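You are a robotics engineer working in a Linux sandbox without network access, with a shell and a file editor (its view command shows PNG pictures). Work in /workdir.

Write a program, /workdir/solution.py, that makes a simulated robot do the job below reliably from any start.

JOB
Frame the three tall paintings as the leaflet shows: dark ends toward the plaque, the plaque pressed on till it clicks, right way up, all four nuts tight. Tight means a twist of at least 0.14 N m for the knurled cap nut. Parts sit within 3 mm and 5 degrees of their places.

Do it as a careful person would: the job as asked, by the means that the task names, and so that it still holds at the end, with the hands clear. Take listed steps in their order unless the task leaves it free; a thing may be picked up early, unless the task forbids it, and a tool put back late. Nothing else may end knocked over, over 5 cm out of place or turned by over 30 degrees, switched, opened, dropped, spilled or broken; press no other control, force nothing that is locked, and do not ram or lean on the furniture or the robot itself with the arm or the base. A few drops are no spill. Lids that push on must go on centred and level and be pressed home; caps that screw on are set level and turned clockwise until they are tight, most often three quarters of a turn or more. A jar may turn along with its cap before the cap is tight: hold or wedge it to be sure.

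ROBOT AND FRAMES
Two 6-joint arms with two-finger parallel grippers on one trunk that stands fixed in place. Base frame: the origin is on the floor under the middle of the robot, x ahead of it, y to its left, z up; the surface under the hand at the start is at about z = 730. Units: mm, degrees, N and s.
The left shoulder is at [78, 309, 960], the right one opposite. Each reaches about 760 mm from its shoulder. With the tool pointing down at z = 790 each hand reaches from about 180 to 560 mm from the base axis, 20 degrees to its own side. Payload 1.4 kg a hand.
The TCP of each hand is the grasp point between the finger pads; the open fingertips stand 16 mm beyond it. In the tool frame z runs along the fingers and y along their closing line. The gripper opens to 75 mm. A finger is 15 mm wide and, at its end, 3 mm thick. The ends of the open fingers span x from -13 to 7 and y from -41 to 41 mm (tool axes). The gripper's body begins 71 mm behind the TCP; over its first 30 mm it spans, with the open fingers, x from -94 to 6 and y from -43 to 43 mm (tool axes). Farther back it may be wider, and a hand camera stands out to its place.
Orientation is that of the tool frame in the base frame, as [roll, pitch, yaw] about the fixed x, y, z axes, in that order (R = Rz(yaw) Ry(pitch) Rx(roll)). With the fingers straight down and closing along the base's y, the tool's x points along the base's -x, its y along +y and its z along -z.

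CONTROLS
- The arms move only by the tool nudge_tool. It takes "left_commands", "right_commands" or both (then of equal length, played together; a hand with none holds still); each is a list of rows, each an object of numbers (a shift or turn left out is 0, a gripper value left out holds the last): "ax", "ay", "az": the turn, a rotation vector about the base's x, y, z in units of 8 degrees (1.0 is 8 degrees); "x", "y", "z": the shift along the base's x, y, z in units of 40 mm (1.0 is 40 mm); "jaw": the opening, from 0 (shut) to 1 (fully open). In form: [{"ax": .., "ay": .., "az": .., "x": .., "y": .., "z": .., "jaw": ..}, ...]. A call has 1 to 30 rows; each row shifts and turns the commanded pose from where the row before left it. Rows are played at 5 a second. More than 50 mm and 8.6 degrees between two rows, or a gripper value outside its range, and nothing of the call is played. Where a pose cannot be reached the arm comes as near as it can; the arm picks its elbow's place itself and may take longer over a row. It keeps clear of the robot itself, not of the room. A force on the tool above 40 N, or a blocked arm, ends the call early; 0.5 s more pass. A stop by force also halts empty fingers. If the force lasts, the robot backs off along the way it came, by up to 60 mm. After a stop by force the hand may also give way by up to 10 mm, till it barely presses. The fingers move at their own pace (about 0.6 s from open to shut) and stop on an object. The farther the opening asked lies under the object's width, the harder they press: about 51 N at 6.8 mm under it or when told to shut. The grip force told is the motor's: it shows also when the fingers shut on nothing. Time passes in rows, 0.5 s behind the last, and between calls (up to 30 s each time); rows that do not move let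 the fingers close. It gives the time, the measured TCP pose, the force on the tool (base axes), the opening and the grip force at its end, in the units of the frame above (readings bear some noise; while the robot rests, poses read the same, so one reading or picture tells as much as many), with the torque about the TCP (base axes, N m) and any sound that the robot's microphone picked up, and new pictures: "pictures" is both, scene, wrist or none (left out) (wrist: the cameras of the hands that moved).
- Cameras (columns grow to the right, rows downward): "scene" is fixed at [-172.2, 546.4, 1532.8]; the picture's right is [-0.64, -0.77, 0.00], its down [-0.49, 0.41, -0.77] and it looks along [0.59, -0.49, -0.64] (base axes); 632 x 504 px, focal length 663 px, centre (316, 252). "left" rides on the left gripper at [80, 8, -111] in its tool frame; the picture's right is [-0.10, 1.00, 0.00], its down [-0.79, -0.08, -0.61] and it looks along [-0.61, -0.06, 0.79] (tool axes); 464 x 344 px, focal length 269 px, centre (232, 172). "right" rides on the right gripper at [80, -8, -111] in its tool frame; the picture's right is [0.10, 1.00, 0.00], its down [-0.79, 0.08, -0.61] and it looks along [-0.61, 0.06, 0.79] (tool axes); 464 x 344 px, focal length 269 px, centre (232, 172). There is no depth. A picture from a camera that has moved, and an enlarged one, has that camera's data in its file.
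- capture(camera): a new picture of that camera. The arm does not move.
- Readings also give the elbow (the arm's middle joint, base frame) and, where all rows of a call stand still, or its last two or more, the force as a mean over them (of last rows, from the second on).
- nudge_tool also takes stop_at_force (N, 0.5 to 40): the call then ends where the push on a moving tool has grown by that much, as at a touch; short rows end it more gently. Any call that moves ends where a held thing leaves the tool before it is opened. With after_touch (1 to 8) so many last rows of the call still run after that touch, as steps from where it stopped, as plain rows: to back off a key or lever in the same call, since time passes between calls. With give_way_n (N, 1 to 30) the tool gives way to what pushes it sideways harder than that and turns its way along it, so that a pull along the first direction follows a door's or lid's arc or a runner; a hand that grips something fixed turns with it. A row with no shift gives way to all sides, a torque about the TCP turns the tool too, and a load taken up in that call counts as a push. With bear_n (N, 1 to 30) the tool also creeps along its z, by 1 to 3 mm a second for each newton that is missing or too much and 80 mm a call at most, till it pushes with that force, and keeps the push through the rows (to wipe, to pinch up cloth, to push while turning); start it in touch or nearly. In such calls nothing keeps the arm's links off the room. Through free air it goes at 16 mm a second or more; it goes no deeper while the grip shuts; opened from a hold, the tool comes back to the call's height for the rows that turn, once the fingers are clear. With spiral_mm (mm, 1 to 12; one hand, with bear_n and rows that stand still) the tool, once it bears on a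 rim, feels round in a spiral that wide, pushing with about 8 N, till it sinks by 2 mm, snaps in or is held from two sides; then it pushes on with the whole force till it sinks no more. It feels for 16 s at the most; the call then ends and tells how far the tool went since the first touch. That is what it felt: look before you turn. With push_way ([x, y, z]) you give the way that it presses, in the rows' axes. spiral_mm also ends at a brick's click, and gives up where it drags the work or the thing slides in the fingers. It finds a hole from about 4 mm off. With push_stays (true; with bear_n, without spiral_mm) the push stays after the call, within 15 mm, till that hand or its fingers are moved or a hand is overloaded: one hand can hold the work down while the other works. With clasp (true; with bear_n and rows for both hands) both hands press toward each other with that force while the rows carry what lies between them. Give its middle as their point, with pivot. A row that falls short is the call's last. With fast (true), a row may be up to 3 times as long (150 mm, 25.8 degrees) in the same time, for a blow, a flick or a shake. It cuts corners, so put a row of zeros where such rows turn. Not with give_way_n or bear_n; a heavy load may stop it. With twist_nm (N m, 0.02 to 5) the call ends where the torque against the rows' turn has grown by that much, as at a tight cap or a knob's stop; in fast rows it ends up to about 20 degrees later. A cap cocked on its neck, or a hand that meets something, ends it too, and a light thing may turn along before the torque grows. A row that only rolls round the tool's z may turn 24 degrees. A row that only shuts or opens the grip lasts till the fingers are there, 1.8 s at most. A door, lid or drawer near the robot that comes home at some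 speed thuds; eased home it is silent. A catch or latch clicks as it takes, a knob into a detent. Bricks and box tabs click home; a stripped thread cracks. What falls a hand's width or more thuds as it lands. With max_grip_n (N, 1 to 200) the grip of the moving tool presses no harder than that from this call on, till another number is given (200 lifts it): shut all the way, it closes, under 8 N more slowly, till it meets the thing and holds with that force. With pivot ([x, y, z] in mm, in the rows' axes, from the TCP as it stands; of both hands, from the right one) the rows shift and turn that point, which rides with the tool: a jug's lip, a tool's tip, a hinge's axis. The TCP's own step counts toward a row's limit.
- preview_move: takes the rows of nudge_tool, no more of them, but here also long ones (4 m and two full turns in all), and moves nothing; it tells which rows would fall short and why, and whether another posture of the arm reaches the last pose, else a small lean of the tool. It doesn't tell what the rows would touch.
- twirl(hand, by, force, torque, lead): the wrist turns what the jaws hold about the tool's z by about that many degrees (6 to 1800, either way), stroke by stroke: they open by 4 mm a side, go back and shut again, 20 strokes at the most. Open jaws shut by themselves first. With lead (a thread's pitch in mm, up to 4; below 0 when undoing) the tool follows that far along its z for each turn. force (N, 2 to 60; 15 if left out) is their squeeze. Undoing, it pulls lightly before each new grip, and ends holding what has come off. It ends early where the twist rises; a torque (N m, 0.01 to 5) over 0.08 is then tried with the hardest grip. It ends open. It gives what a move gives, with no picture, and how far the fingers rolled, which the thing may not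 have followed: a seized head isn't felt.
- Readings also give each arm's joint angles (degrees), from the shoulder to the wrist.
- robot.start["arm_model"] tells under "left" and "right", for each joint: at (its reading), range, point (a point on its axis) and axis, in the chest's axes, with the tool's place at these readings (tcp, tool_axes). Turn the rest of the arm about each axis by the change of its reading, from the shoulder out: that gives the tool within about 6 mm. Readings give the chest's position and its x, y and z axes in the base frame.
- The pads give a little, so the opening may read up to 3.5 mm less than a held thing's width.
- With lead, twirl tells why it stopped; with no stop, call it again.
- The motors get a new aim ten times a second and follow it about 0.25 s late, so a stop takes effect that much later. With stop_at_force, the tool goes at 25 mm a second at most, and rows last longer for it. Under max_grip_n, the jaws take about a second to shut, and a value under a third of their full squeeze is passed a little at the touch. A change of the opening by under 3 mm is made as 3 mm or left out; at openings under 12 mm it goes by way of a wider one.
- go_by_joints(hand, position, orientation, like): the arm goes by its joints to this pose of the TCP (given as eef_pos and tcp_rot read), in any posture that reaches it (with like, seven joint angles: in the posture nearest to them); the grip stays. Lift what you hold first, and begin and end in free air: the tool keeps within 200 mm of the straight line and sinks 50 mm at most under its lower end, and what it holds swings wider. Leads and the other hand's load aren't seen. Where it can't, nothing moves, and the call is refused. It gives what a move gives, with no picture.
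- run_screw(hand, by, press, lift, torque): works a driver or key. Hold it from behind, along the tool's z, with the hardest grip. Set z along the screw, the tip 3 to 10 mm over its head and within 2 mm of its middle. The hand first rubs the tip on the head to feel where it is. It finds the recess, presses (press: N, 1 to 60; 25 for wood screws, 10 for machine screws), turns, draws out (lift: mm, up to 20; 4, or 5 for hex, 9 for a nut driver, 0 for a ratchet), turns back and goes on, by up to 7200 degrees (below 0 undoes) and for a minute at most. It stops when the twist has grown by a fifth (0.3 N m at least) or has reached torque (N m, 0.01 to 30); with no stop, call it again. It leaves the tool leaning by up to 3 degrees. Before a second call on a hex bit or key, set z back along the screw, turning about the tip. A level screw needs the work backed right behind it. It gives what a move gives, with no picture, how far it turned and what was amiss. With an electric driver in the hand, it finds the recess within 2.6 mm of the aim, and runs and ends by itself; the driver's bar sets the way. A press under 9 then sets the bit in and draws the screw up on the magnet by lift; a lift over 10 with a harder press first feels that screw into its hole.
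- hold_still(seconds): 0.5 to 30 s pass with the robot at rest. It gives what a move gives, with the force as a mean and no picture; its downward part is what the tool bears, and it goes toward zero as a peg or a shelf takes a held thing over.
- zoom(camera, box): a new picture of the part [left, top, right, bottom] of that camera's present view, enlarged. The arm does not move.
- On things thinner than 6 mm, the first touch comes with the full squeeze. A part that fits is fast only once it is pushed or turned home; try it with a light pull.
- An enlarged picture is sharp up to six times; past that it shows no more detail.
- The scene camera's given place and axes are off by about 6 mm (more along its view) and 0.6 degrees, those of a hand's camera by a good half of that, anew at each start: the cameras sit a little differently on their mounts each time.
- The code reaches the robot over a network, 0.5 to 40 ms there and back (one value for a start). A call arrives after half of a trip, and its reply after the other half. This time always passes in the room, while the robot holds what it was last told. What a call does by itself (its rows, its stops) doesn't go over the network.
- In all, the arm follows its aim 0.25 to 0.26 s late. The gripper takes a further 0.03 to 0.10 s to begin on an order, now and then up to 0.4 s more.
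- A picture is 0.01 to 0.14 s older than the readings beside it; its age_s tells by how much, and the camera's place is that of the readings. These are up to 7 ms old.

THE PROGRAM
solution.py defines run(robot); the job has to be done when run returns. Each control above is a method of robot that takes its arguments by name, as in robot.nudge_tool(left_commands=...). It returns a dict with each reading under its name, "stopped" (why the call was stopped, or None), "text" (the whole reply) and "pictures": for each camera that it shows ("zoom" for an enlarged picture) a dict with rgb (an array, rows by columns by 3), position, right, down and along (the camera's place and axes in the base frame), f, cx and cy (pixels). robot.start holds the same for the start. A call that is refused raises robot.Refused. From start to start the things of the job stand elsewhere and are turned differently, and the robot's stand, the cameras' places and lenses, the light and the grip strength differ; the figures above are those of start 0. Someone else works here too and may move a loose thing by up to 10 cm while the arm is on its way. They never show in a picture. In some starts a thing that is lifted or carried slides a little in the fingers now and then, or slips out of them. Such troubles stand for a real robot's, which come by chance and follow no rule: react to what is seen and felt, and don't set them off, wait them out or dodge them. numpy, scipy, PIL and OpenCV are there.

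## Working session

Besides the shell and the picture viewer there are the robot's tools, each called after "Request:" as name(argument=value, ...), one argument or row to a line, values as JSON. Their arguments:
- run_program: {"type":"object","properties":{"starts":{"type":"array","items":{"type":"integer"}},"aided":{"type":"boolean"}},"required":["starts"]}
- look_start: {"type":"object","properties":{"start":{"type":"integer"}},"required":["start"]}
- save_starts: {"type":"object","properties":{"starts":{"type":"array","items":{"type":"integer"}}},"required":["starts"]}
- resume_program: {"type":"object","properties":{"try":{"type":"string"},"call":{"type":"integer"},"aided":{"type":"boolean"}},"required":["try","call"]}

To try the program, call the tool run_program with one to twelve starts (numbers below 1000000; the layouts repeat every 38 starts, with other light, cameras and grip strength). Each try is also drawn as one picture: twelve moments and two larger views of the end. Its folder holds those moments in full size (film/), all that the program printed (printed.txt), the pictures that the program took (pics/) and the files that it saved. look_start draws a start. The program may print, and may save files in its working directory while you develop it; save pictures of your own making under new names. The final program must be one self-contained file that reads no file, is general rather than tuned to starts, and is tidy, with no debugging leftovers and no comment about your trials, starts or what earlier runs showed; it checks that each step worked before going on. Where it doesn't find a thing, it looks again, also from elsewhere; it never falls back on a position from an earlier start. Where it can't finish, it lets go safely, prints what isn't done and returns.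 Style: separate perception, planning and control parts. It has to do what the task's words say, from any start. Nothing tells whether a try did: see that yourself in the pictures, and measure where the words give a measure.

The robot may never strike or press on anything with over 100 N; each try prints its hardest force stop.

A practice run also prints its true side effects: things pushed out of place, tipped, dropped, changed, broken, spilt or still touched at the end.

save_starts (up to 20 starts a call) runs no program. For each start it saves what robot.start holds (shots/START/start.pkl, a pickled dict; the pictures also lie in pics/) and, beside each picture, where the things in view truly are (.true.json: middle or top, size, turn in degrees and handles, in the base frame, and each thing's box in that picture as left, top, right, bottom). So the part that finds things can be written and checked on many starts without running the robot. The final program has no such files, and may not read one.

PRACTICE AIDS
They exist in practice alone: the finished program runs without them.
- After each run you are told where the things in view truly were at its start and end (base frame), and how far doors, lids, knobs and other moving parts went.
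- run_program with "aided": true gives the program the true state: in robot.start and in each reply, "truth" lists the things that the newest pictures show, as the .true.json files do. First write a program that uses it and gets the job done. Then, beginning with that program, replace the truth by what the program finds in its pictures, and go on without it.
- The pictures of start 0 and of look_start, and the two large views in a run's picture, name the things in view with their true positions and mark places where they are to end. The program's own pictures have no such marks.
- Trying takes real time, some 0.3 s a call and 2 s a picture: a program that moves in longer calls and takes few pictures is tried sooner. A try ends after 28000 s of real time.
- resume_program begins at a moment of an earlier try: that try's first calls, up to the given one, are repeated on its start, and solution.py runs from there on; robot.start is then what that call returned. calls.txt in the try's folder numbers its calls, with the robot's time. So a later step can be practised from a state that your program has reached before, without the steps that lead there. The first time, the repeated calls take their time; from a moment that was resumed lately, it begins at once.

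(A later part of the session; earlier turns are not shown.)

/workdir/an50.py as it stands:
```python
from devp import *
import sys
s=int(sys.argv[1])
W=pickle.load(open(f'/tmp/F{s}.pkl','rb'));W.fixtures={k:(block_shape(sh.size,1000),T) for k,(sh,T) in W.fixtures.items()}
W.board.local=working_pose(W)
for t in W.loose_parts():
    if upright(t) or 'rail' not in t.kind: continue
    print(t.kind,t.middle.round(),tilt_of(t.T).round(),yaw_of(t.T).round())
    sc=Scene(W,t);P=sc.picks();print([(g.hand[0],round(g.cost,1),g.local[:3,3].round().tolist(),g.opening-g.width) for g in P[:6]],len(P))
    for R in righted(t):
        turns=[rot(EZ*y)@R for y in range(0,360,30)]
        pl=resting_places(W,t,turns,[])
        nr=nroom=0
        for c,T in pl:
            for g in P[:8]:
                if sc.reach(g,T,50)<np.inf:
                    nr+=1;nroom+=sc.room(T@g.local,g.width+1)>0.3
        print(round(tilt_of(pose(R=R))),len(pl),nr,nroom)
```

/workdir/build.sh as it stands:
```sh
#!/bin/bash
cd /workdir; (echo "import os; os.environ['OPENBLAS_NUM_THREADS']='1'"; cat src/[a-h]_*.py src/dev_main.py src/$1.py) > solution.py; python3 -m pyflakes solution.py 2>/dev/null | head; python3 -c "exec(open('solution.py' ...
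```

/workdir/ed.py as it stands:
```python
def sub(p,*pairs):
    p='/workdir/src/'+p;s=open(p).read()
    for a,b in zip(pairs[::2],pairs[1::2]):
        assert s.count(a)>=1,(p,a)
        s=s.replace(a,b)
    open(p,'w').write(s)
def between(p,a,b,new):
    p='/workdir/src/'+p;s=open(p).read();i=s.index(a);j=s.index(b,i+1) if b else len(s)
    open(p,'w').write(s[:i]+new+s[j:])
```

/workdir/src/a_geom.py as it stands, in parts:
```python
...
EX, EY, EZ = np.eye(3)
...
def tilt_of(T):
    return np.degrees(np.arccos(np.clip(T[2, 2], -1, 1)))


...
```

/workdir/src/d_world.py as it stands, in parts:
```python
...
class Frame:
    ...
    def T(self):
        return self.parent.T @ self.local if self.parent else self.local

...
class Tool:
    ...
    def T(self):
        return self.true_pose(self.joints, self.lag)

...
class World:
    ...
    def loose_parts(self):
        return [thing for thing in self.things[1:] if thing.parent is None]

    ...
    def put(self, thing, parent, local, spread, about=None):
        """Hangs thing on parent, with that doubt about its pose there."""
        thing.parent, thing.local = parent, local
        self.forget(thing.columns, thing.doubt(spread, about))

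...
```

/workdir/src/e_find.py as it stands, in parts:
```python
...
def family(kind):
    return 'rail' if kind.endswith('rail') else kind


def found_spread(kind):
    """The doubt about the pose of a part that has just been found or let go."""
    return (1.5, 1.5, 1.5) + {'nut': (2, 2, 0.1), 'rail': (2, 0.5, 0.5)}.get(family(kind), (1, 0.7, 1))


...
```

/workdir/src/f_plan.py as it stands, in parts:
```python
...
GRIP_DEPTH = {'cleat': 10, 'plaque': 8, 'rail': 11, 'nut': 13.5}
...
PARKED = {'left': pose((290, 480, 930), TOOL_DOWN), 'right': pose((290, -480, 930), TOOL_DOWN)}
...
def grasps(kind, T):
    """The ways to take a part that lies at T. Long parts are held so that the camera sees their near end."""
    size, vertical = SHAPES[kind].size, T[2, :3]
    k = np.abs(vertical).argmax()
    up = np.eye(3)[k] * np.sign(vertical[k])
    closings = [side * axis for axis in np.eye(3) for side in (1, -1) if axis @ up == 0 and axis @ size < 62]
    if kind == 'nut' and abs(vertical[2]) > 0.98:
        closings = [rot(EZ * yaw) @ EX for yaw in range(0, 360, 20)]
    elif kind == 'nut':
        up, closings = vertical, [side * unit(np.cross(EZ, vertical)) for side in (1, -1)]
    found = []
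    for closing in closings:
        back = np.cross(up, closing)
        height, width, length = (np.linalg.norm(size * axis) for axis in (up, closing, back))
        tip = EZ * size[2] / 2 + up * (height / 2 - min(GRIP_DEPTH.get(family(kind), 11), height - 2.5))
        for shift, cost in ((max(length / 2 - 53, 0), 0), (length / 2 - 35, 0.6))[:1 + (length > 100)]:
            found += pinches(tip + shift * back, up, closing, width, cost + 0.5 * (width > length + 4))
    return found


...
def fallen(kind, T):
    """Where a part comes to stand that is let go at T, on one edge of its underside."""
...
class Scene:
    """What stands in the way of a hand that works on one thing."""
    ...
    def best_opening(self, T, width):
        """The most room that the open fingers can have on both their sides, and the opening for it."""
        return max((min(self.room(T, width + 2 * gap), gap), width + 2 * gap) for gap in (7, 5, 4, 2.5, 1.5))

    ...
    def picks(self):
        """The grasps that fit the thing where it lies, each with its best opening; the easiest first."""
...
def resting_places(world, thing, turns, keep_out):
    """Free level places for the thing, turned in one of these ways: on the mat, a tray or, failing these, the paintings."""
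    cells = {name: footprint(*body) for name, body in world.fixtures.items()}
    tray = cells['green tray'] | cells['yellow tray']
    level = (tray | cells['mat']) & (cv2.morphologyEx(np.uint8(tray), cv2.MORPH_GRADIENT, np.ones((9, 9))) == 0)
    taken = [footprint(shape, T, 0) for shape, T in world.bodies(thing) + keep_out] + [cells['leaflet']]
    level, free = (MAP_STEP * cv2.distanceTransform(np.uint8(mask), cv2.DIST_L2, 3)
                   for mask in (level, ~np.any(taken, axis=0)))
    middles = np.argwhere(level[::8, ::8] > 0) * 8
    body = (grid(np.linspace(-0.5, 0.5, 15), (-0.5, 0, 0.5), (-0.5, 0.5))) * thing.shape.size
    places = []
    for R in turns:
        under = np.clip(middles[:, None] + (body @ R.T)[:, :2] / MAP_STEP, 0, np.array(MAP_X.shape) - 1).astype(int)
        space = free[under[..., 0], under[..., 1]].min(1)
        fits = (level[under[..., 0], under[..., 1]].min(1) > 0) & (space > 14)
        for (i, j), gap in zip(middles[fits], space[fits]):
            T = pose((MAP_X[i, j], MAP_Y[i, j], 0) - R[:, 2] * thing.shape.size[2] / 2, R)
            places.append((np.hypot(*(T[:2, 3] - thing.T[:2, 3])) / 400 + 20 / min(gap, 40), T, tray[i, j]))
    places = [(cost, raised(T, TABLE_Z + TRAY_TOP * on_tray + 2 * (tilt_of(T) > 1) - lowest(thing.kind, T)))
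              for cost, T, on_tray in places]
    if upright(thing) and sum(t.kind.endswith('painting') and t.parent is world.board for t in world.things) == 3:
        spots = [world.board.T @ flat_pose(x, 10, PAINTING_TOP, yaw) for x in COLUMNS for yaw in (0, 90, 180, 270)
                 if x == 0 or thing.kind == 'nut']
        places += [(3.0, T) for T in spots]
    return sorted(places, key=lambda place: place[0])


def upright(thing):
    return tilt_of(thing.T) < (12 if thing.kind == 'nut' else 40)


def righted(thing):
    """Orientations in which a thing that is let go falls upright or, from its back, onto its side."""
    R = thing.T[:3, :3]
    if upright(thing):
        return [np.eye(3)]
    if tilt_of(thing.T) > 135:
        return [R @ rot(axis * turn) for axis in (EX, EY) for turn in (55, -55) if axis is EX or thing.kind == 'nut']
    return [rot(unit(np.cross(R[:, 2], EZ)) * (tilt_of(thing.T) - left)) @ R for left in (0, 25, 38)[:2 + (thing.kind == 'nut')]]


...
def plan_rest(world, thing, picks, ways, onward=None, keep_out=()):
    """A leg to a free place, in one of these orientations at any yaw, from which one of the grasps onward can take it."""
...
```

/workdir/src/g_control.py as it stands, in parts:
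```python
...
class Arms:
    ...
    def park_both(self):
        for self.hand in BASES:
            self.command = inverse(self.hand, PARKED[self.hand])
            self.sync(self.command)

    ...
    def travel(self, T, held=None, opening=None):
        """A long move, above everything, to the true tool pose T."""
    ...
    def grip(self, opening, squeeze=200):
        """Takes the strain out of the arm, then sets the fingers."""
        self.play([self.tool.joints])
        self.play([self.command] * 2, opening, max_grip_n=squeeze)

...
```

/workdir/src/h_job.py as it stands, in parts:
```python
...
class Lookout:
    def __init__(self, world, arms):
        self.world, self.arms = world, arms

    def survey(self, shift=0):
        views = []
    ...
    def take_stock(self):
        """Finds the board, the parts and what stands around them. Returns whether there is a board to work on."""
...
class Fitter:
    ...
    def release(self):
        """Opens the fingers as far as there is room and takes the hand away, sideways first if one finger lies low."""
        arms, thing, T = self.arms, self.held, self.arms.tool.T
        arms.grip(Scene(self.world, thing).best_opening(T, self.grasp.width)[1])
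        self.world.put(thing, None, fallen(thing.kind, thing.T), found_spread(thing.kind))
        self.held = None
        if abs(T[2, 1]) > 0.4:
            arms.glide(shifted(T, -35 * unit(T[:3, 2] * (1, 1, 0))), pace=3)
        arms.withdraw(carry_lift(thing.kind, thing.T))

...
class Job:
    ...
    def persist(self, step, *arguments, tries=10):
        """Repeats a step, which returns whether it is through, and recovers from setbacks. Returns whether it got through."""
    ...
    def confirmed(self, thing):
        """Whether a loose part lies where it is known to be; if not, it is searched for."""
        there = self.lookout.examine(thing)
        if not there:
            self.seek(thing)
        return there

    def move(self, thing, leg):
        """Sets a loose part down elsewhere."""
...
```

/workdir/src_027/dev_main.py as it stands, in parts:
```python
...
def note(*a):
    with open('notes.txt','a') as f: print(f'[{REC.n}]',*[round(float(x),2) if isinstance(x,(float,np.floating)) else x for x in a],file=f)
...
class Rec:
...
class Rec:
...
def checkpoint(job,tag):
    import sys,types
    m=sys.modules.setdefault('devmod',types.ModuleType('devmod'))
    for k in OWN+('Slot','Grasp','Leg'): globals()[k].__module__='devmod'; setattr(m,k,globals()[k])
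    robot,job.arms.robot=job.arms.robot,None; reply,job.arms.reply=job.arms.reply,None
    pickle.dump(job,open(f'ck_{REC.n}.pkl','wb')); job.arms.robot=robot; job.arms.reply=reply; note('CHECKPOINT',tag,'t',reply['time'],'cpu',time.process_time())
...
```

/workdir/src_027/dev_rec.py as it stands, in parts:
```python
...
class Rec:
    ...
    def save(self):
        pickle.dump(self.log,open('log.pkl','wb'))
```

```bash
cd /workdir && cat > e3.py <<'E'
from ed import *
sub('f_plan',"""        tip = EZ * size[2] / 2 + up * (height / 2 - min(GRIP_DEPTH.get(family(kind), 11), height - 2.5))
""","""        depth = 8.5 if family(kind) == 'rail' and k == 1 else min(GRIP_DEPTH.get(family(kind), 11), height - 2.5)
        tip = EZ * size[2] / 2 + up * (height / 2 - depth)
""")
sub('f_plan',"for left in (0, 25, 38)[:2 + (thing.kind == 'nut')]]","for left in ((0, 25, 38) if thing.kind == 'nut' else (26, 30))]")
sub('f_plan',"TRAY_TOP * on_tray + 2 * (tilt_of(T) > 1)","TRAY_TOP * on_tray + (tilt_of(T) > 1)")
sub('h_job',"""        arms.grip(Scene(self.world, thing).best_opening(T, self.grasp.width)[1])
        self.world.put(thing, None, fallen(thing.kind, thing.T), found_spread(thing.kind))
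        self.held = None
        if abs(T[2, 1]) > 0.4:
""","""        one_low = abs(T[2, 1]) > 0.4
        arms.grip(self.grasp.width + 4 if one_low else Scene(self.world, thing).best_opening(T, self.grasp.width)[1])
        self.world.put(thing, None, fallen(thing.kind, thing.T), found_spread(thing.kind))
        self.held = None
        if one_low:
""")
sub('h_job',"""        self.world, self.arms = world, arms

    def survey""","""        self.world, self.arms, self.last = world, arms, ()

    def survey""")
E
python3 e3.py; cat > src/exp18.py <<'E'
def run(robot):
    global REC,JOB
    REC=Rec(robot)
    try:
        JOB=job=Job(REC); job.arms.park_both(); note('stock',job.lookout.take_stock(),len(job.world.things)); checkpoint(job,'stock')
        W=job.world; good=[]
        def step():
            for t in W.loose_parts():
                if t in good or not (t.kind=='nut' or 'rail' in t.kind and tilt_of(t.T)>3): continue
                if not job.confirmed(t): return False
                note('STATE',t.kind,t.middle,tilt_of(t.T),t.T[:3,2])
                if upright(t): good.append(t); continue
                checkpoint(job,'right')
                leg=plan_rest(W,t,Scene(W,t).picks(),righted(t))
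                if not leg: note('NOPLAN'); good.append(t); continue
                note('=====',t.kind,leg.grasp.hand,False,leg.cost,leg.grasp.opening,round(np.degrees(np.arcsin(leg.grasp.local[2,0]))),leg.goal[:3,3],tilt_of(leg.goal))
                job.move(t,leg); return False
            return True
        job.persist(step,tries=4)
        job.arms.travel(PARKED[job.arms.hand]); REC.capture(camera='scene')
    except BaseException: note(traceback.format_exc())
    REC.save()
E
./build.sh exp18; for s in 9 14 34 35; do python3 an50.py $s | grep -v '^\['; done
```

```text
long rail [419. 351. 739.] 90.0 5.0
0 60 67 0
25 44 80 2
short rail [368. 156. 738.] 90.0 85.0
0 128 342 0
25 86 206 26
long rail [553. 378. 737.] 90.0 176.0
0 56 161 0
25 56 219 44
short rail [381. 133. 738.] 90.0 88.0
0 162 420 0
25 124 183 28Traceback (most recent call last):
  File "/workdir/e3.py", line 2, in <module>
    sub('f_plan',"""        tip = EZ * size[2] / 2 + up * (height / 2 - min(GRIP_DEPTH.get(family(kind), 11), height - 2.5))
    ~~~^^^^^^^^^^^^^^^^^^^^^^^^^^^^^^^^^^^^^^^^^^^^^^^^^^^^^^^^^^^^^^^^^^^^^^^^^^^^^^^^^^^^^^^^^^^^^^^^^^^^^^^^^^^^^^^^^^^^^
    ""","""        depth = 8.5 if family(kind) == 'rail' and k == 1 else min(GRIP_DEPTH.get(family(kind), 11), height - 2.5)
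    ^^^^^^^^^^^^^^^^^^^^^^^^^^^^^^^^^^^^^^^^^^^^^^^^^^^^^^^^^^^^^^^^^^^^^^^^^^^^^^^^^^^^^^^^^^^^^^^^^^^^^^^^^^^^^^^^^^^^^^^^
            tip = EZ * size[2] / 2 + up * (height / 2 - depth)
            ^^^^^^^^^^^^^^^^^^^^^^^^^^^^^^^^^^^^^^^^^^^^^^^^^^
    """)
    ^^^^
  File "/workdir/ed.py", line 2, in sub
    p='/workdir/src/'+p;s=open(p).read()
                          ~~~~^^^
FileNotFoundError: [Errno 2] No such file or directory: '/workdir/src/f_plan'
```

```bash
cd /workdir && sed -i "s/'f_plan'/'f_plan.py'/; s/'h_job'/'h_job.py'/" e3.py && python3 e3.py && ./build.sh exp18; for s in 9 14 34 35; do python3 an50.py $s | grep -v '^\['; done
```

```text
long rail [419. 351. 739.] 90.0 5.0
26 44 125 8
30 44 124 25
short rail [368. 156. 738.] 90.0 85.0
26 84 203 24
30 82 182 140
long rail [553. 378. 737.] 90.0 176.0
26 56 219 43
30 54 211 110
short rail [381. 133. 738.] 90.0 88.0
26 124 173 33
30 120 138 94
```

Request:
run_program(
  starts=[0,1,18,19,29,32,9,10,14,34],
)

```text
start 0: the program ran to its end; ended at 186 s after 146 calls; force stops 0; side effects: none; picture: runs/028_start0/film.png
truly, at the start (base frame, mm): frame back board middle [431.0, -132.0, 752.0], turned -97.0 degrees; mounting cleat middle [363.0, -321.0, 745.0], turned -74.0 degrees; tall orange painting middle [500.0, -410.0, 746.0], turned -90.0 degrees; mounting cleat middle [352.0, -384.0, 745.0], turned -90.0 degrees; tall pink painting middle [500.0, -492.0, 746.0], turned -90.0 degrees; mounting cleat middle [352.0, -450.0, 745.0], turned -90.0 degrees; tall blue painting middle [500.0, -328.0, 746.0], turned -90.0 degrees; long frame rail middle [440.0, 267.0, 750.0], turned -4.0 degrees; short frame rail middle [433.0, 171.0, 750.0], turned -4.0 degrees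; long frame rail middle [437.0, 219.0, 750.0], turned -4.0 degrees; short frame rail middle [430.0, 124.0, 750.0], turned -4.0 degrees; title plaque middle [352.0, -508.0, 745.0], turned 0.0 degrees; knurled cap nut middle [284.0, 129.0, 739.0], turned 74.0 degrees; knurled cap nut middle [399.0, 69.0, 746.0], turned -94.0 degrees; knurled cap nut middle [453.0, 65.0, 746.0], turned -94.0 degrees; knurled cap nut middle [506.0, 36.0, 746.0], turned 78.0 degrees
truly, at the end (base frame, mm): frame back board middle [431.0, -132.0, 752.0], turned -97.0 degrees; mounting cleat middle [363.0, -321.0, 745.0], turned -74.0 degrees; tall orange painting middle [500.0, -410.0, 746.0], turned -90.0 degrees; mounting cleat middle [352.0, -384.0, 745.0], turned -90.0 degrees; tall pink painting middle [500.0, -492.0, 746.0], turned -90.0 degrees; mounting cleat middle [352.0, -450.0, 745.0], turned -90.0 degrees; tall blue painting middle [500.0, -328.0, 746.0], turned -90.0 degrees; long frame rail middle [440.0, 267.0, 750.0], turned -4.0 degrees; short frame rail middle [433.0, 171.0, 750.0], turned -4.0 degrees; long frame rail middle [437.0, 219.0, 750.0], turned -4.0 degrees; short frame rail middle [430.0, 124.0, 750.0], turned -4.0 degrees; title plaque middle [352.0, -508.0, 745.0], turned 0.0 degrees; knurled cap nut middle [284.0, 129.0, 739.0], turned 74.0 degrees; knurled cap nut middle [453.0, 65.0, 746.0], turned -94.0 degrees; canvas board middle [430.0, -410.0, 734.0], turned -90.0 degrees; frame rail board middle [433.0, 161.0, 734.0], turned -94.0 degrees

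start 1: the program ran to its end; ended at 328 s after 247 calls; force stops 0; side effects: none; picture: runs/028_start1/film.png
truly, at the start (base frame, mm): frame back board middle [410.0, 28.0, 752.0], turned -15.0 degrees; mounting cleat middle [352.0, -168.0, 745.0], turned -90.0 degrees; tall orange painting middle [500.0, -260.0, 746.0], turned -90.0 degrees; mounting cleat middle [352.0, -234.0, 745.0], turned -90.0 degrees; tall pink painting middle [500.0, -342.0, 746.0], turned -90.0 degrees; mounting cleat middle [352.0, -300.0, 745.0], turned -90.0 degrees; tall blue painting middle [500.0, -178.0, 746.0], turned -90.0 degrees; long frame rail middle [410.0, 438.0, 750.0], turned 7.0 degrees; short frame rail middle [422.0, 343.0, 750.0], turned 7.0 degrees; long frame rail middle [416.0, 390.0, 750.0], turned 7.0 degrees; short frame rail middle [427.0, 295.0, 750.0], turned 7.0 degrees; title plaque middle [303.0, -364.0, 745.0], turned -24.0 degrees; knurled cap nut middle [292.0, 206.0, 742.0], turned 94.0 degrees; knurled cap nut middle [389.0, 233.0, 746.0], turned 4.0 degrees; knurled cap nut middle [446.0, 222.0, 746.0], turned 174.0 degrees; knurled cap nut middle [510.0, 230.0, 746.0], turned -137.0 degrees
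truly, at the end (base frame, mm): frame back board middle [410.0, 28.0, 752.0], turned -15.0 degrees; mounting cleat middle [352.0, -168.0, 745.0], turned -90.0 degrees; tall orange painting middle [500.0, -260.0, 746.0], turned -90.0 degrees; mounting cleat middle [352.0, -234.0, 745.0], turned -90.0 degrees; tall pink painting middle [500.0, -342.0, 746.0], turned -90.0 degrees; mounting cleat middle [352.0, -300.0, 745.0], turned -90.0 degrees; tall blue painting middle [500.0, -178.0, 746.0], turned -90.0 degrees; long frame rail middle [410.0, 438.0, 750.0], turned 7.0 degrees; short frame rail middle [422.0, 343.0, 750.0], turned 7.0 degrees; long frame rail middle [416.0, 390.0, 750.0], turned 7.0 degrees; short frame rail middle [427.0, 295.0, 750.0], turned 7.0 degrees; title plaque middle [303.0, -364.0, 745.0], turned -24.0 degrees; knurled cap nut middle [271.0, 156.0, 738.0], turned 114.0 degrees; knurled cap nut middle [389.0, 233.0, 746.0], turned 4.0 degrees; knurled cap nut middle [446.0, 222.0, 746.0], turned 174.0 degrees; knurled cap nut middle [510.0, 230.0, 746.0], turned -137.0 degrees

start 18: the program ran to its end; ended at 342 s after 260 calls; force stops 0; side effects: none; picture: runs/028_start18/film.png
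truly, at the start (base frame, mm): frame back board middle [508.0, 21.0, 752.0], turned 11.0 degrees; mounting cleat middle [467.0, -152.0, 745.0], turned 82.0 degrees; tall orange painting middle [600.0, -260.0, 746.0], turned -90.0 degrees; mounting cleat middle [452.0, -234.0, 745.0], turned -90.0 degrees; tall pink painting middle [600.0, -342.0, 746.0], turned -90.0 degrees; mounting cleat middle [445.0, -308.0, 745.0], turned 83.0 degrees; tall blue painting middle [600.0, -178.0, 746.0], turned -90.0 degrees; long frame rail middle [519.0, 413.0, 750.0], turned 1.0 degrees; short frame rail middle [521.0, 317.0, 750.0], turned 1.0 degrees; long frame rail middle [520.0, 365.0, 750.0], turned 1.0 degrees; short frame rail middle [521.0, 269.0, 750.0], turned 1.0 degrees; title plaque middle [452.0, -358.0, 745.0], turned 0.0 degrees; knurled cap nut middle [368.0, 287.0, 739.0], turned -97.0 degrees; knurled cap nut middle [484.0, 193.0, 746.0], turned 90.0 degrees; knurled cap nut middle [555.0, 184.0, 746.0], turned -137.0 degrees; knurled cap nut middle [603.0, 213.0, 746.0], turned -89.0 degrees
truly, at the end (base frame, mm): frame back board middle [508.0, 21.0, 752.0], turned 11.0 degrees; mounting cleat middle [467.0, -152.0, 745.0], turned 82.0 degrees; tall orange painting middle [600.0, -260.0, 746.0], turned -90.0 degrees; mounting cleat middle [452.0, -234.0, 745.0], turned -90.0 degrees; tall pink painting middle [600.0, -342.0, 746.0], turned -90.0 degrees; mounting cleat middle [445.0, -308.0, 745.0], turned 83.0 degrees; tall blue painting middle [600.0, -178.0, 746.0], turned -90.0 degrees; long frame rail middle [519.0, 413.0, 750.0], turned 1.0 degrees; short frame rail middle [521.0, 317.0, 750.0], turned 1.0 degrees; long frame rail middle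 [520.0, 365.0, 750.0], turned 1.0 degrees; short frame rail middle [521.0, 269.0, 750.0], turned 1.0 degrees; title plaque middle [452.0, -358.0, 745.0], turned 0.0 degrees; knurled cap nut middle [423.0, 197.0, 746.0], turned -165.0 degrees; knurled cap nut middle [484.0, 193.0, 746.0], turned 90.0 degrees; knurled cap nut middle [555.0, 184.0, 746.0], turned -137.0 degrees; knurled cap nut middle [603.0, 213.0, 746.0], turned -89.0 degrees

start 19: the program ran to its end; ended at 296 s after 225 calls; force stops 0; side effects: none; picture: runs/028_start19/film.png
truly, at the start (base frame, mm): frame back board middle [387.0, -131.0, 752.0], turned 25.0 degrees; mounting cleat middle [302.0, -318.0, 745.0], turned -90.0 degrees; tall orange painting middle [450.0, -410.0, 746.0], turned -90.0 degrees; mounting cleat middle [289.0, -371.0, 745.0], turned -90.0 degrees; tall pink painting middle [444.0, -525.0, 746.0], turned 129.0 degrees; mounting cleat middle [302.0, -450.0, 745.0], turned -90.0 degrees; tall blue painting middle [450.0, -328.0, 746.0], turned -90.0 degrees; long frame rail middle [382.0, 299.0, 748.0], turned 7.0 degrees; short frame rail middle [386.0, 170.0, 750.0], turned -2.0 degrees; long frame rail middle [438.0, 240.0, 750.0], turned 179.0 degrees; short frame rail middle [384.0, 122.0, 750.0], turned -2.0 degrees; title plaque middle [331.0, -514.0, 745.0], turned -8.0 degrees; knurled cap nut middle [239.0, 119.0, 741.0], turned -68.0 degrees; knurled cap nut middle [355.0, 66.0, 746.0], turned -92.0 degrees; knurled cap nut middle [420.0, 66.0, 746.0], turned 63.0 degrees; knurled cap nut middle [463.0, 62.0, 746.0], turned -92.0 degrees
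truly, at the end (base frame, mm): frame back board middle [387.0, -131.0, 752.0], turned 25.0 degrees; mounting cleat middle [302.0, -318.0, 745.0], turned -90.0 degrees; tall orange painting middle [450.0, -410.0, 746.0], turned -90.0 degrees; mounting cleat middle [289.0, -371.0, 745.0], turned -90.0 degrees; tall pink painting middle [444.0, -525.0, 746.0], turned 129.0 degrees; mounting cleat middle [302.0, -450.0, 745.0], turned -90.0 degrees; tall blue painting middle [450.0, -328.0, 746.0], turned -90.0 degrees; long frame rail middle [382.0, 299.0, 748.0], turned 7.0 degrees; short frame rail middle [386.0, 170.0, 750.0], turned -2.0 degrees; long frame rail middle [438.0, 240.0, 750.0], turned 179.0 degrees; short frame rail middle [385.0, 121.0, 750.0], turned -1.0 degrees; title plaque middle [331.0, -514.0, 745.0], turned -8.0 degrees; knurled cap nut middle [281.0, 62.0, 746.0], turned -125.0 degrees; knurled cap nut middle [355.0, 66.0, 746.0], turned -92.0 degrees; knurled cap nut middle [420.0, 66.0, 746.0], turned 63.0 degrees; knurled cap nut middle [463.0, 62.0, 746.0], turned -92.0 degrees

start 29: the program ran to its end; ended at 264 s after 194 calls; force stops 0; side effects: none; picture: runs/028_start29/film.png
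truly, at the start (base frame, mm): frame back board middle [392.0, 3.0, 752.0], turned -170.0 degrees; mounting cleat middle [352.0, -168.0, 745.0], turned -90.0 degrees; tall orange painting middle [500.0, -260.0, 746.0], turned -90.0 degrees; mounting cleat middle [352.0, -234.0, 745.0], turned -90.0 degrees; tall pink painting middle [485.0, -360.0, 746.0], turned -78.0 degrees; mounting cleat middle [352.0, -300.0, 745.0], turned -90.0 degrees; tall blue painting middle [500.0, -178.0, 746.0], turned -90.0 degrees; long frame rail middle [356.0, 442.0, 747.0], turned 172.0 degrees; short frame rail middle [427.0, 309.0, 750.0], turned -2.0 degrees; long frame rail middle [429.0, 357.0, 750.0], turned -2.0 degrees; short frame rail middle [434.0, 250.0, 750.0], turned 170.0 degrees; title plaque middle [352.0, -358.0, 745.0], turned 0.0 degrees; knurled cap nut middle [279.0, 245.0, 739.0], turned -99.0 degrees; knurled cap nut middle [397.0, 205.0, 746.0], turned -92.0 degrees; knurled cap nut middle [451.0, 203.0, 746.0], turned -92.0 degrees; knurled cap nut middle [505.0, 202.0, 746.0], turned -92.0 degrees
truly, at the end (base frame, mm): frame back board middle [392.0, 3.0, 752.0], turned -170.0 degrees; mounting cleat middle [352.0, -168.0, 745.0], turned -90.0 degrees; tall orange painting middle [500.0, -260.0, 746.0], turned -90.0 degrees; mounting cleat middle [352.0, -234.0, 745.0], turned -90.0 degrees; tall pink painting middle [485.0, -360.0, 746.0], turned -78.0 degrees; mounting cleat middle [352.0, -300.0, 745.0], turned -90.0 degrees; tall blue painting middle [500.0, -178.0, 746.0], turned -90.0 degrees; long frame rail middle [356.0, 442.0, 747.0], turned 172.0 degrees; short frame rail middle [427.0, 309.0, 750.0], turned -2.0 degrees; long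 frame rail middle [429.0, 357.0, 750.0], turned -2.0 degrees; short frame rail middle [434.0, 250.0, 750.0], turned 170.0 degrees; title plaque middle [352.0, -358.0, 745.0], turned 0.0 degrees; knurled cap nut middle [279.0, 245.0, 739.0], turned -99.0 degrees; knurled cap nut middle [505.0, 202.0, 746.0], turned -92.0 degrees; frame rail board middle [427.0, 299.0, 734.0], turned -92.0 degrees; canvas board middle [430.0, -260.0, 734.0], turned -90.0 degrees

start 32: the program ran to its end; ended at 291 s after 222 calls; force stops 0; side effects: none; picture: runs/028_start32/film.png
truly, at the start (base frame, mm): frame back board middle [510.0, 68.0, 752.0], turned -180.0 degrees; mounting cleat middle [402.0, -118.0, 745.0], turned -90.0 degrees; tall orange painting middle [550.0, -210.0, 746.0], turned -90.0 degrees; mounting cleat middle [402.0, -184.0, 745.0], turned -90.0 degrees; tall pink painting middle [550.0, -292.0, 746.0], turned -90.0 degrees; mounting cleat middle [355.0, -249.0, 745.0], turned 96.0 degrees; tall blue painting middle [550.0, -128.0, 746.0], turned -90.0 degrees; long frame rail middle [527.0, 492.0, 749.0], turned 13.0 degrees; short frame rail middle [471.0, 363.0, 750.0], turned 1.0 degrees; long frame rail middle [470.0, 411.0, 750.0], turned 1.0 degrees; short frame rail middle [472.0, 315.0, 750.0], turned 1.0 degrees; title plaque middle [419.0, -319.0, 745.0], turned -117.0 degrees; knurled cap nut middle [321.0, 338.0, 739.0], turned 94.0 degrees; knurled cap nut middle [429.0, 245.0, 746.0], turned 92.0 degrees; knurled cap nut middle [516.0, 243.0, 746.0], turned 34.0 degrees; knurled cap nut middle [554.0, 260.0, 746.0], turned -89.0 degrees
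truly, at the end (base frame, mm): frame back board middle [510.0, 68.0, 752.0], turned -180.0 degrees; mounting cleat middle [402.0, -118.0, 745.0], turned -90.0 degrees; tall orange painting middle [550.0, -210.0, 746.0], turned -90.0 degrees; mounting cleat middle [402.0, -184.0, 745.0], turned -90.0 degrees; tall pink painting middle [550.0, -292.0, 746.0], turned -90.0 degrees; mounting cleat middle [355.0, -249.0, 745.0], turned 96.0 degrees; tall blue painting middle [550.0, -128.0, 746.0], turned -90.0 degrees; long frame rail middle [527.0, 492.0, 749.0], turned 13.0 degrees; short frame rail middle [471.0, 363.0, 750.0], turned 1.0 degrees; long frame rail middle [470.0, 411.0, 750.0], turned 1.0 degrees; short frame rail middle [472.0, 315.0, 750.0], turned 1.0 degrees; title plaque middle [419.0, -319.0, 745.0], turned -117.0 degrees; knurled cap nut middle [311.0, 208.0, 738.0], turned 162.0 degrees; knurled cap nut middle [429.0, 245.0, 746.0], turned 92.0 degrees; knurled cap nut middle [516.0, 243.0, 746.0], turned 34.0 degrees; knurled cap nut middle [554.0, 260.0, 746.0], turned -89.0 degrees

start 9: the program ran to its end; ended at 208 s after 155 calls; force stops 0; side effects: none; picture: runs/028_start9/film.png
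truly, at the start (base frame, mm): frame back board middle [489.0, -106.0, 752.0], turned 177.0 degrees; mounting cleat middle [402.0, -268.0, 745.0], turned -90.0 degrees; tall orange painting middle [550.0, -360.0, 746.0], turned -90.0 degrees; mounting cleat middle [402.0, -334.0, 745.0], turned -90.0 degrees; tall pink painting middle [550.0, -442.0, 746.0], turned -90.0 degrees; mounting cleat middle [402.0, -400.0, 745.0], turned -90.0 degrees; tall blue painting middle [550.0, -278.0, 746.0], turned -90.0 degrees; long frame rail middle [418.0, 357.0, 739.0], turned -174.0 degrees; short frame rail middle [480.0, 215.0, 750.0], turned 0.0 degrees; long frame rail middle [480.0, 263.0, 750.0], turned 0.0 degrees; short frame rail middle [524.0, 161.0, 750.0], turned -174.0 degrees; title plaque middle [345.0, -462.0, 745.0], turned 67.0 degrees; knurled cap nut middle [354.0, 94.0, 746.0], turned 153.0 degrees; knurled cap nut middle [453.0, 110.0, 746.0], turned -90.0 degrees; knurled cap nut middle [494.0, 109.0, 746.0], turned -78.0 degrees; knurled cap nut middle [561.0, 110.0, 746.0], turned -90.0 degrees
truly, at the end (base frame, mm): frame back board middle [489.0, -106.0, 752.0], turned 177.0 degrees; mounting cleat middle [402.0, -268.0, 745.0], turned -90.0 degrees; tall orange painting middle [550.0, -360.0, 746.0], turned -90.0 degrees; mounting cleat middle [402.0, -334.0, 745.0], turned -90.0 degrees; tall pink painting middle [550.0, -442.0, 746.0], turned -90.0 degrees; mounting cleat middle [402.0, -400.0, 745.0], turned -90.0 degrees; tall blue painting middle [550.0, -278.0, 746.0], turned -90.0 degrees; long frame rail middle [418.0, 357.0, 739.0], turned -174.0 degrees; short frame rail middle [480.0, 215.0, 750.0], turned 0.0 degrees;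 long frame rail middle [480.0, 263.0, 750.0], turned 0.0 degrees; short frame rail middle [524.0, 161.0, 750.0], turned -174.0 degrees; title plaque middle [345.0, -462.0, 745.0], turned 67.0 degrees; knurled cap nut middle [354.0, 94.0, 746.0], turned 153.0 degrees; knurled cap nut middle [453.0, 110.0, 746.0], turned -90.0 degrees; knurled cap nut middle [494.0, 109.0, 746.0], turned -78.0 degrees; knurled cap nut middle [561.0, 110.0, 746.0], turned -90.0 degrees

start 10: the program ran to its end; ended at 517 s after 369 calls; force stops 0; side effects: none; picture: runs/028_start10/film.png
truly, at the start (base frame, mm): frame back board middle [475.0, 10.0, 752.0], turned -85.0 degrees; mounting cleat middle [352.0, -168.0, 745.0], turned -90.0 degrees; tall orange painting middle [500.0, -260.0, 746.0], turned -90.0 degrees; mounting cleat middle [352.0, -234.0, 745.0], turned -90.0 degrees; tall pink painting middle [500.0, -342.0, 746.0], turned -90.0 degrees; mounting cleat middle [352.0, -300.0, 745.0], turned -90.0 degrees; tall blue painting middle [500.0, -178.0, 746.0], turned -90.0 degrees; long frame rail middle [389.0, 456.0, 739.0], turned -5.0 degrees; short frame rail middle [430.0, 315.0, 750.0], turned 0.0 degrees; long frame rail middle [430.0, 363.0, 750.0], turned 0.0 degrees; short frame rail middle [430.0, 267.0, 750.0], turned 0.0 degrees; title plaque middle [352.0, -358.0, 745.0], turned 0.0 degrees; knurled cap nut middle [270.0, 264.0, 738.0], turned -146.0 degrees; knurled cap nut middle [403.0, 210.0, 746.0], turned -90.0 degrees; knurled cap nut middle [439.0, 218.0, 746.0], turned -19.0 degrees; knurled cap nut middle [511.0, 210.0, 746.0], turned -90.0 degrees
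truly, at the end (base frame, mm): frame back board middle [482.0, 19.0, 752.0], turned -92.0 degrees; mounting cleat middle [352.0, -168.0, 745.0], turned -90.0 degrees; tall orange painting middle [500.0, -260.0, 746.0], turned -90.0 degrees; mounting cleat middle [352.0, -234.0, 745.0], turned -90.0 degrees; tall pink painting middle [500.0, -342.0, 746.0], turned -90.0 degrees; mounting cleat middle [352.0, -300.0, 745.0], turned -90.0 degrees; tall blue painting middle [500.0, -178.0, 746.0], turned -90.0 degrees; long frame rail middle [296.0, -19.0, 739.0], turned -67.0 degrees; short frame rail middle [430.0, 315.0, 750.0], turned 0.0 degrees; long frame rail middle [430.0, 363.0, 750.0], turned 0.0 degrees; short frame rail middle [430.0, 267.0, 750.0], turned 0.0 degrees; title plaque middle [352.0, -358.0, 745.0], turned 0.0 degrees; knurled cap nut middle [270.0, 264.0, 738.0], turned -146.0 degrees; knurled cap nut middle [403.0, 210.0, 746.0], turned -90.0 degrees; knurled cap nut middle [439.0, 218.0, 746.0], turned -19.0 degrees; knurled cap nut middle [511.0, 210.0, 746.0], turned -90.0 degrees

start 14: the program ran to its end; ended at 589 s after 432 calls; force stops 0; side effects: none; picture: runs/028_start14/film.png
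truly, at the start (base frame, mm): frame back board middle [552.0, -42.0, 752.0], turned -88.0 degrees; mounting cleat middle [452.0, -218.0, 745.0], turned -90.0 degrees; tall orange painting middle [600.0, -310.0, 746.0], turned -90.0 degrees; mounting cleat middle [452.0, -284.0, 745.0], turned -90.0 degrees; tall pink painting middle [582.0, -388.0, 746.0], turned -79.0 degrees; mounting cleat middle [452.0, -350.0, 745.0], turned -90.0 degrees; tall blue painting middle [600.0, -228.0, 746.0], turned -90.0 degrees; long frame rail middle [505.0, 394.0, 748.0], turned 163.0 degrees; short frame rail middle [371.0, 154.0, 739.0], turned -95.0 degrees; long frame rail middle [533.0, 309.0, 750.0], turned -3.0 degrees; short frame rail middle [529.0, 213.0, 750.0], turned -3.0 degrees; title plaque middle [452.0, -408.0, 745.0], turned 0.0 degrees; knurled cap nut middle [445.0, 160.0, 746.0], turned -93.0 degrees; knurled cap nut middle [497.0, 178.0, 746.0], turned -107.0 degrees; knurled cap nut middle [553.0, 155.0, 746.0], turned -93.0 degrees; knurled cap nut middle [578.0, 251.0, 746.0], turned 175.0 degrees
truly, at the end (base frame, mm): frame back board middle [552.0, -42.0, 752.0], turned -88.0 degrees; mounting cleat middle [452.0, -218.0, 745.0], turned -90.0 degrees; tall orange painting middle [600.0, -310.0, 746.0], turned -90.0 degrees; mounting cleat middle [452.0, -284.0, 745.0], turned -90.0 degrees; tall pink painting middle [582.0, -388.0, 746.0], turned -79.0 degrees; mounting cleat middle [452.0, -350.0, 745.0], turned -90.0 degrees; tall blue painting middle [600.0, -228.0, 746.0], turned -90.0 degrees; long frame rail middle [505.0, 394.0, 748.0], turned 163.0 degrees; short frame rail middle [372.0, 26.0, 742.0], turned 88.0 degrees; long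 frame rail middle [533.0, 309.0, 750.0], turned -3.0 degrees; short frame rail middle [529.0, 213.0, 750.0], turned -3.0 degrees; title plaque middle [452.0, -408.0, 745.0], turned 0.0 degrees; knurled cap nut middle [445.0, 160.0, 746.0], turned -93.0 degrees; knurled cap nut middle [497.0, 178.0, 746.0], turned -107.0 degrees; knurled cap nut middle [553.0, 155.0, 746.0], turned -93.0 degrees; knurled cap nut middle [578.0, 251.0, 746.0], turned 175.0 degrees

start 34: the program ran to its end; ended at 434 s after 314 calls; force stops 0; side effects: none; picture: runs/028_start34/film.png
truly, at the start (base frame, mm): frame back board middle [571.0, -79.0, 752.0], turned -87.0 degrees; mounting cleat middle [450.0, -267.0, 745.0], turned -88.0 degrees; tall orange painting middle [601.0, -355.0, 746.0], turned -88.0 degrees; mounting cleat middle [452.0, -333.0, 745.0], turned -88.0 degrees; tall pink painting middle [603.0, -437.0, 746.0], turned -88.0 degrees; mounting cleat middle [454.0, -399.0, 745.0], turned -88.0 degrees; tall blue painting middle [599.0, -273.0, 746.0], turned -88.0 degrees; long frame rail middle [558.0, 368.0, 739.0], turned -4.0 degrees; short frame rail middle [530.0, 215.0, 750.0], turned 0.0 degrees; long frame rail middle [530.0, 263.0, 750.0], turned 0.0 degrees; short frame rail middle [530.0, 167.0, 750.0], turned 0.0 degrees; title plaque middle [455.0, -457.0, 745.0], turned 2.0 degrees; knurled cap nut middle [399.0, 101.0, 746.0], turned 14.0 degrees; knurled cap nut middle [505.0, 87.0, 746.0], turned -105.0 degrees; knurled cap nut middle [543.0, 78.0, 746.0], turned 163.0 degrees; knurled cap nut middle [611.0, 110.0, 746.0], turned -90.0 degrees
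truly, at the end (base frame, mm): frame back board middle [571.0, -79.0, 752.0], turned -87.0 degrees; mounting cleat middle [450.0, -267.0, 745.0], turned -88.0 degrees; tall orange painting middle [601.0, -355.0, 746.0], turned -88.0 degrees; mounting cleat middle [452.0, -333.0, 745.0], turned -88.0 degrees; tall pink painting middle [603.0, -437.0, 746.0], turned -88.0 degrees; mounting cleat middle [454.0, -399.0, 745.0], turned -88.0 degrees; tall blue painting middle [599.0, -273.0, 746.0], turned -88.0 degrees; long frame rail middle [400.0, -77.0, 739.0], turned -97.0 degrees; short frame rail middle [530.0, 215.0, 750.0], turned 0.0 degrees; long frame rail middle [530.0, 263.0, 750.0], turned 0.0 degrees; short frame rail middle [530.0, 167.0, 750.0], turned 0.0 degrees; title plaque middle [455.0, -457.0, 745.0], turned 2.0 degrees; knurled cap nut middle [458.0, 112.0, 746.0], turned 18.0 degrees; knurled cap nut middle [505.0, 87.0, 746.0], turned -105.0 degrees; knurled cap nut middle [543.0, 78.0, 746.0], turned 163.0 degrees; knurled cap nut middle [611.0, 110.0, 746.0], turned -90.0 degrees
```

```bash
cd /workdir; for s in 0 1 18 19 29 32; do echo "== $s"; grep -E 'STATE|examine|=====|SETBACK|NOPLAN|found|Error|set down' runs/028_start$s/notes.txt | grep -v 'STATE' | cut -c1-130; done
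```

```text
== 0
[107] examine nut [453.14  59.04 745.97] 0.08 2 0.55 0.47 0.48 1.53 [453.02  59.15 737.89]
[117] examine nut [399.06  63.15 745.96] 0.03 2 0.61 0.5 0.51 0.99 [399.51  63.18 737.28]
[127] examine nut [506.28  29.63 745.82] 0.29 2 0.52 0.48 0.5 1.95 [506.04  29.77 737.9 ]
[142] examine nut [286.36 125.37 740.53] 36.56 3 0.42 0.25 0.33 91.47 [291.8  123.61 736.83]
[142] NOPLAN
== 1
[107] examine nut [387.16 235.05 746.07] 0.14 2 0.47 0.4 0.42 1.88 [386.8  234.84 738.32]
[122] examine nut [444.28 224.13 741.04] 176.43 3 0.41 0.32 0.43 1.29 [443.98 224.2  738.2 ]
[132] examine nut [508.81 233.37 746.04] 0.12 2 0.44 0.39 0.39 1.71 [508.76 233.61 737.95]
[147] examine nut [289.88 207.56 741.88] 26.36 3 0.51 0.42 0.42 28.36 [293.67 207.96 734.56]
[147] ===== nut left False 1.21 33.0 26 [268.31 154.46 734.96] 25.0
[177] set down [-0.18  0.52 -1.33  0.33  0.35  0.16]
[203] found nut [425.23 229.03 762.61] 0.43 False
[213] examine nut [427.04 229.32 761.98] 1.32 2 0.06 0.19 0.21 2.93 [428.69 227.2  752.01]
[233] found nut [269.61 156.42 736.52] 2.92 False
[243] examine nut [269.45 156.94 737.22] 1.99 2 0.53 0.46 0.47 0.99 [269.5  156.79 729.68]
== 18
[107] examine nut [485.07 186.79 746.08] 0.15 2 0.51 0.44 0.45 3.35 [485.02 186.43 737.64]
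[107] examine nut [606.   203.47 746.02] 0.08 0 None 0.0 0.0 0.0 [606.   203.47 738.01]
[127] found nut [609.32 202.88 743.48] 1.34 False
[137] examine nut [556.17 175.72 746.2 ] 1.41 2 0.53 0.43 0.46 3.99 [557.29 176.27 736.48]
[152] examine nut [372.37 283.46 739.99] 18.07 3 0.42 0.31 0.38 93.97 [379.09 282.74 739.33]
[152] ===== nut left False 2.26 33.0 66 [425.23 195.13 744.79] 38.0
[181] set down [ 0.31  0.92  1.32 -0.69 -0.26  0.09]
[206] found nut [424.89 192.47 746.65] 0.57 False
[206] examine nut [609.32 202.95 743.46] 1.34 0 None 0.0 0.0 0.0 [609.32 202.95 735.25]
[226] found nut [609.15 203.07 743.91] 1.22 False
[236] examine nut [424.87 192.4  746.19] 1.17 2 0.57 0.41 0.43 3.22 [424.74 192.25 737.82]
[236] examine nut [609.18 203.3  743.83] 1.25 0 None 0.0 0.0 0.0 [609.18 203.3  735.63]
[256] found nut [609.02 202.87 743.96] 1.81 False
== 19
[109] examine long rail [369.17 305.66 748.24] 12.63 3 0.76 0.74 0.74 13.17 [369.14 302.78 736.54]
[119] examine nut [344.8   69.98 746.04] 0.13 2 0.67 0.57 0.57 0.9 [344.82  70.29 738.32]
[129] examine nut [410.3   71.25 746.12] 0.02 2 0.6 0.52 0.52 1.42 [410.64  71.61 737.35]
[139] examine nut [453.15  67.11 746.15] 0.06 2 0.58 0.52 0.51 0.58 [452.69  67.56 738.51]
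[140] REFUSED it found no way there; nothing moved
[153] examine nut [227.21 122.46 741.67] 31.36 3 0.48 0.47 0.45 32.32 [231.26 121.73 733.52]
[153] ===== nut left False 6.12 27.0 51 [268.75  67.91 744.76] 38.0
[183] set down [-0.1   1.21  0.13  0.01  0.43  0.18]
[209] found nut [270.75  65.13 746.  ] 2.32 False
[219] examine nut [270.33  65.89 745.82] 2.27 2 0.6 0.4 0.4 3.33 [269.88  65.64 738.61]
== 29
[109] examine long rail [354.49 446.6  747.56] 15.15 3 0.77 0.79 0.79 14.83 [354.44 443.66 736.12]
[119] examine nut [451.89 207.58 746.1 ] 0.13 2 0.56 0.49 0.49 2.87 [452.23 207.39 737.43]
[129] examine nut [397.51 208.97 746.11] 0.16 2 0.56 0.49 0.46 2.97 [397.64 208.98 737.7 ]
[139] examine nut [506.02 206.42 746.18] 0.1 2 0.53 0.42 0.45 4.4 [506.1  206.62 737.43]
[154] examine nut [280.35 246.18 738.99] 5.6 3 0.42 0.27 0.32 93.87 [286.58 247.61 740.01]
[175] found nut [279.6  248.67 738.57] 92.39 False
[190] examine nut [278.82 248.89 738.96] 92.55 3 0.45 0.35 0.33 92.68 [286.35 247.89 740.05]
[190] NOPLAN
== 32
[109] examine long rail [528.08 490.81 748.82] 11.01 3 0.8 0.77 0.77 11.1 [527.92 488.56 736.97]
[119] examine nut [516.64 240.44 745.8 ] 0.11 2 0.55 0.44 0.46 2.42 [516.12 240.56 738.1 ]
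[129] examine nut [554.33 256.98 746.18] 0.17 2 0.53 0.43 0.49 3.9 [554.18 257.26 737.47]
[139] examine nut [428.9  243.43 745.92] 0.14 2 0.54 0.4 0.44 5.08 [428.95 243.14 737.72]
[154] examine nut [320.37 337.12 740.93] 90.03 3 0.43 0.43 0.41 92.56 [328.82 337.67 740.31]
[154] ===== nut left False 1.76 33.0 74 [313.69 204.92 736.79] 38.0
[183] set down [-3.91 -0.35  0.01  0.35  0.65 -0.1 ]
[208] found nut [310.01 207.27 738.74] 1.07 False
[218] examine nut [310.   207.41 738.66] 1.54 2 0.55 0.49 0.5 2.64 [309.35 207.17 731.19]
```

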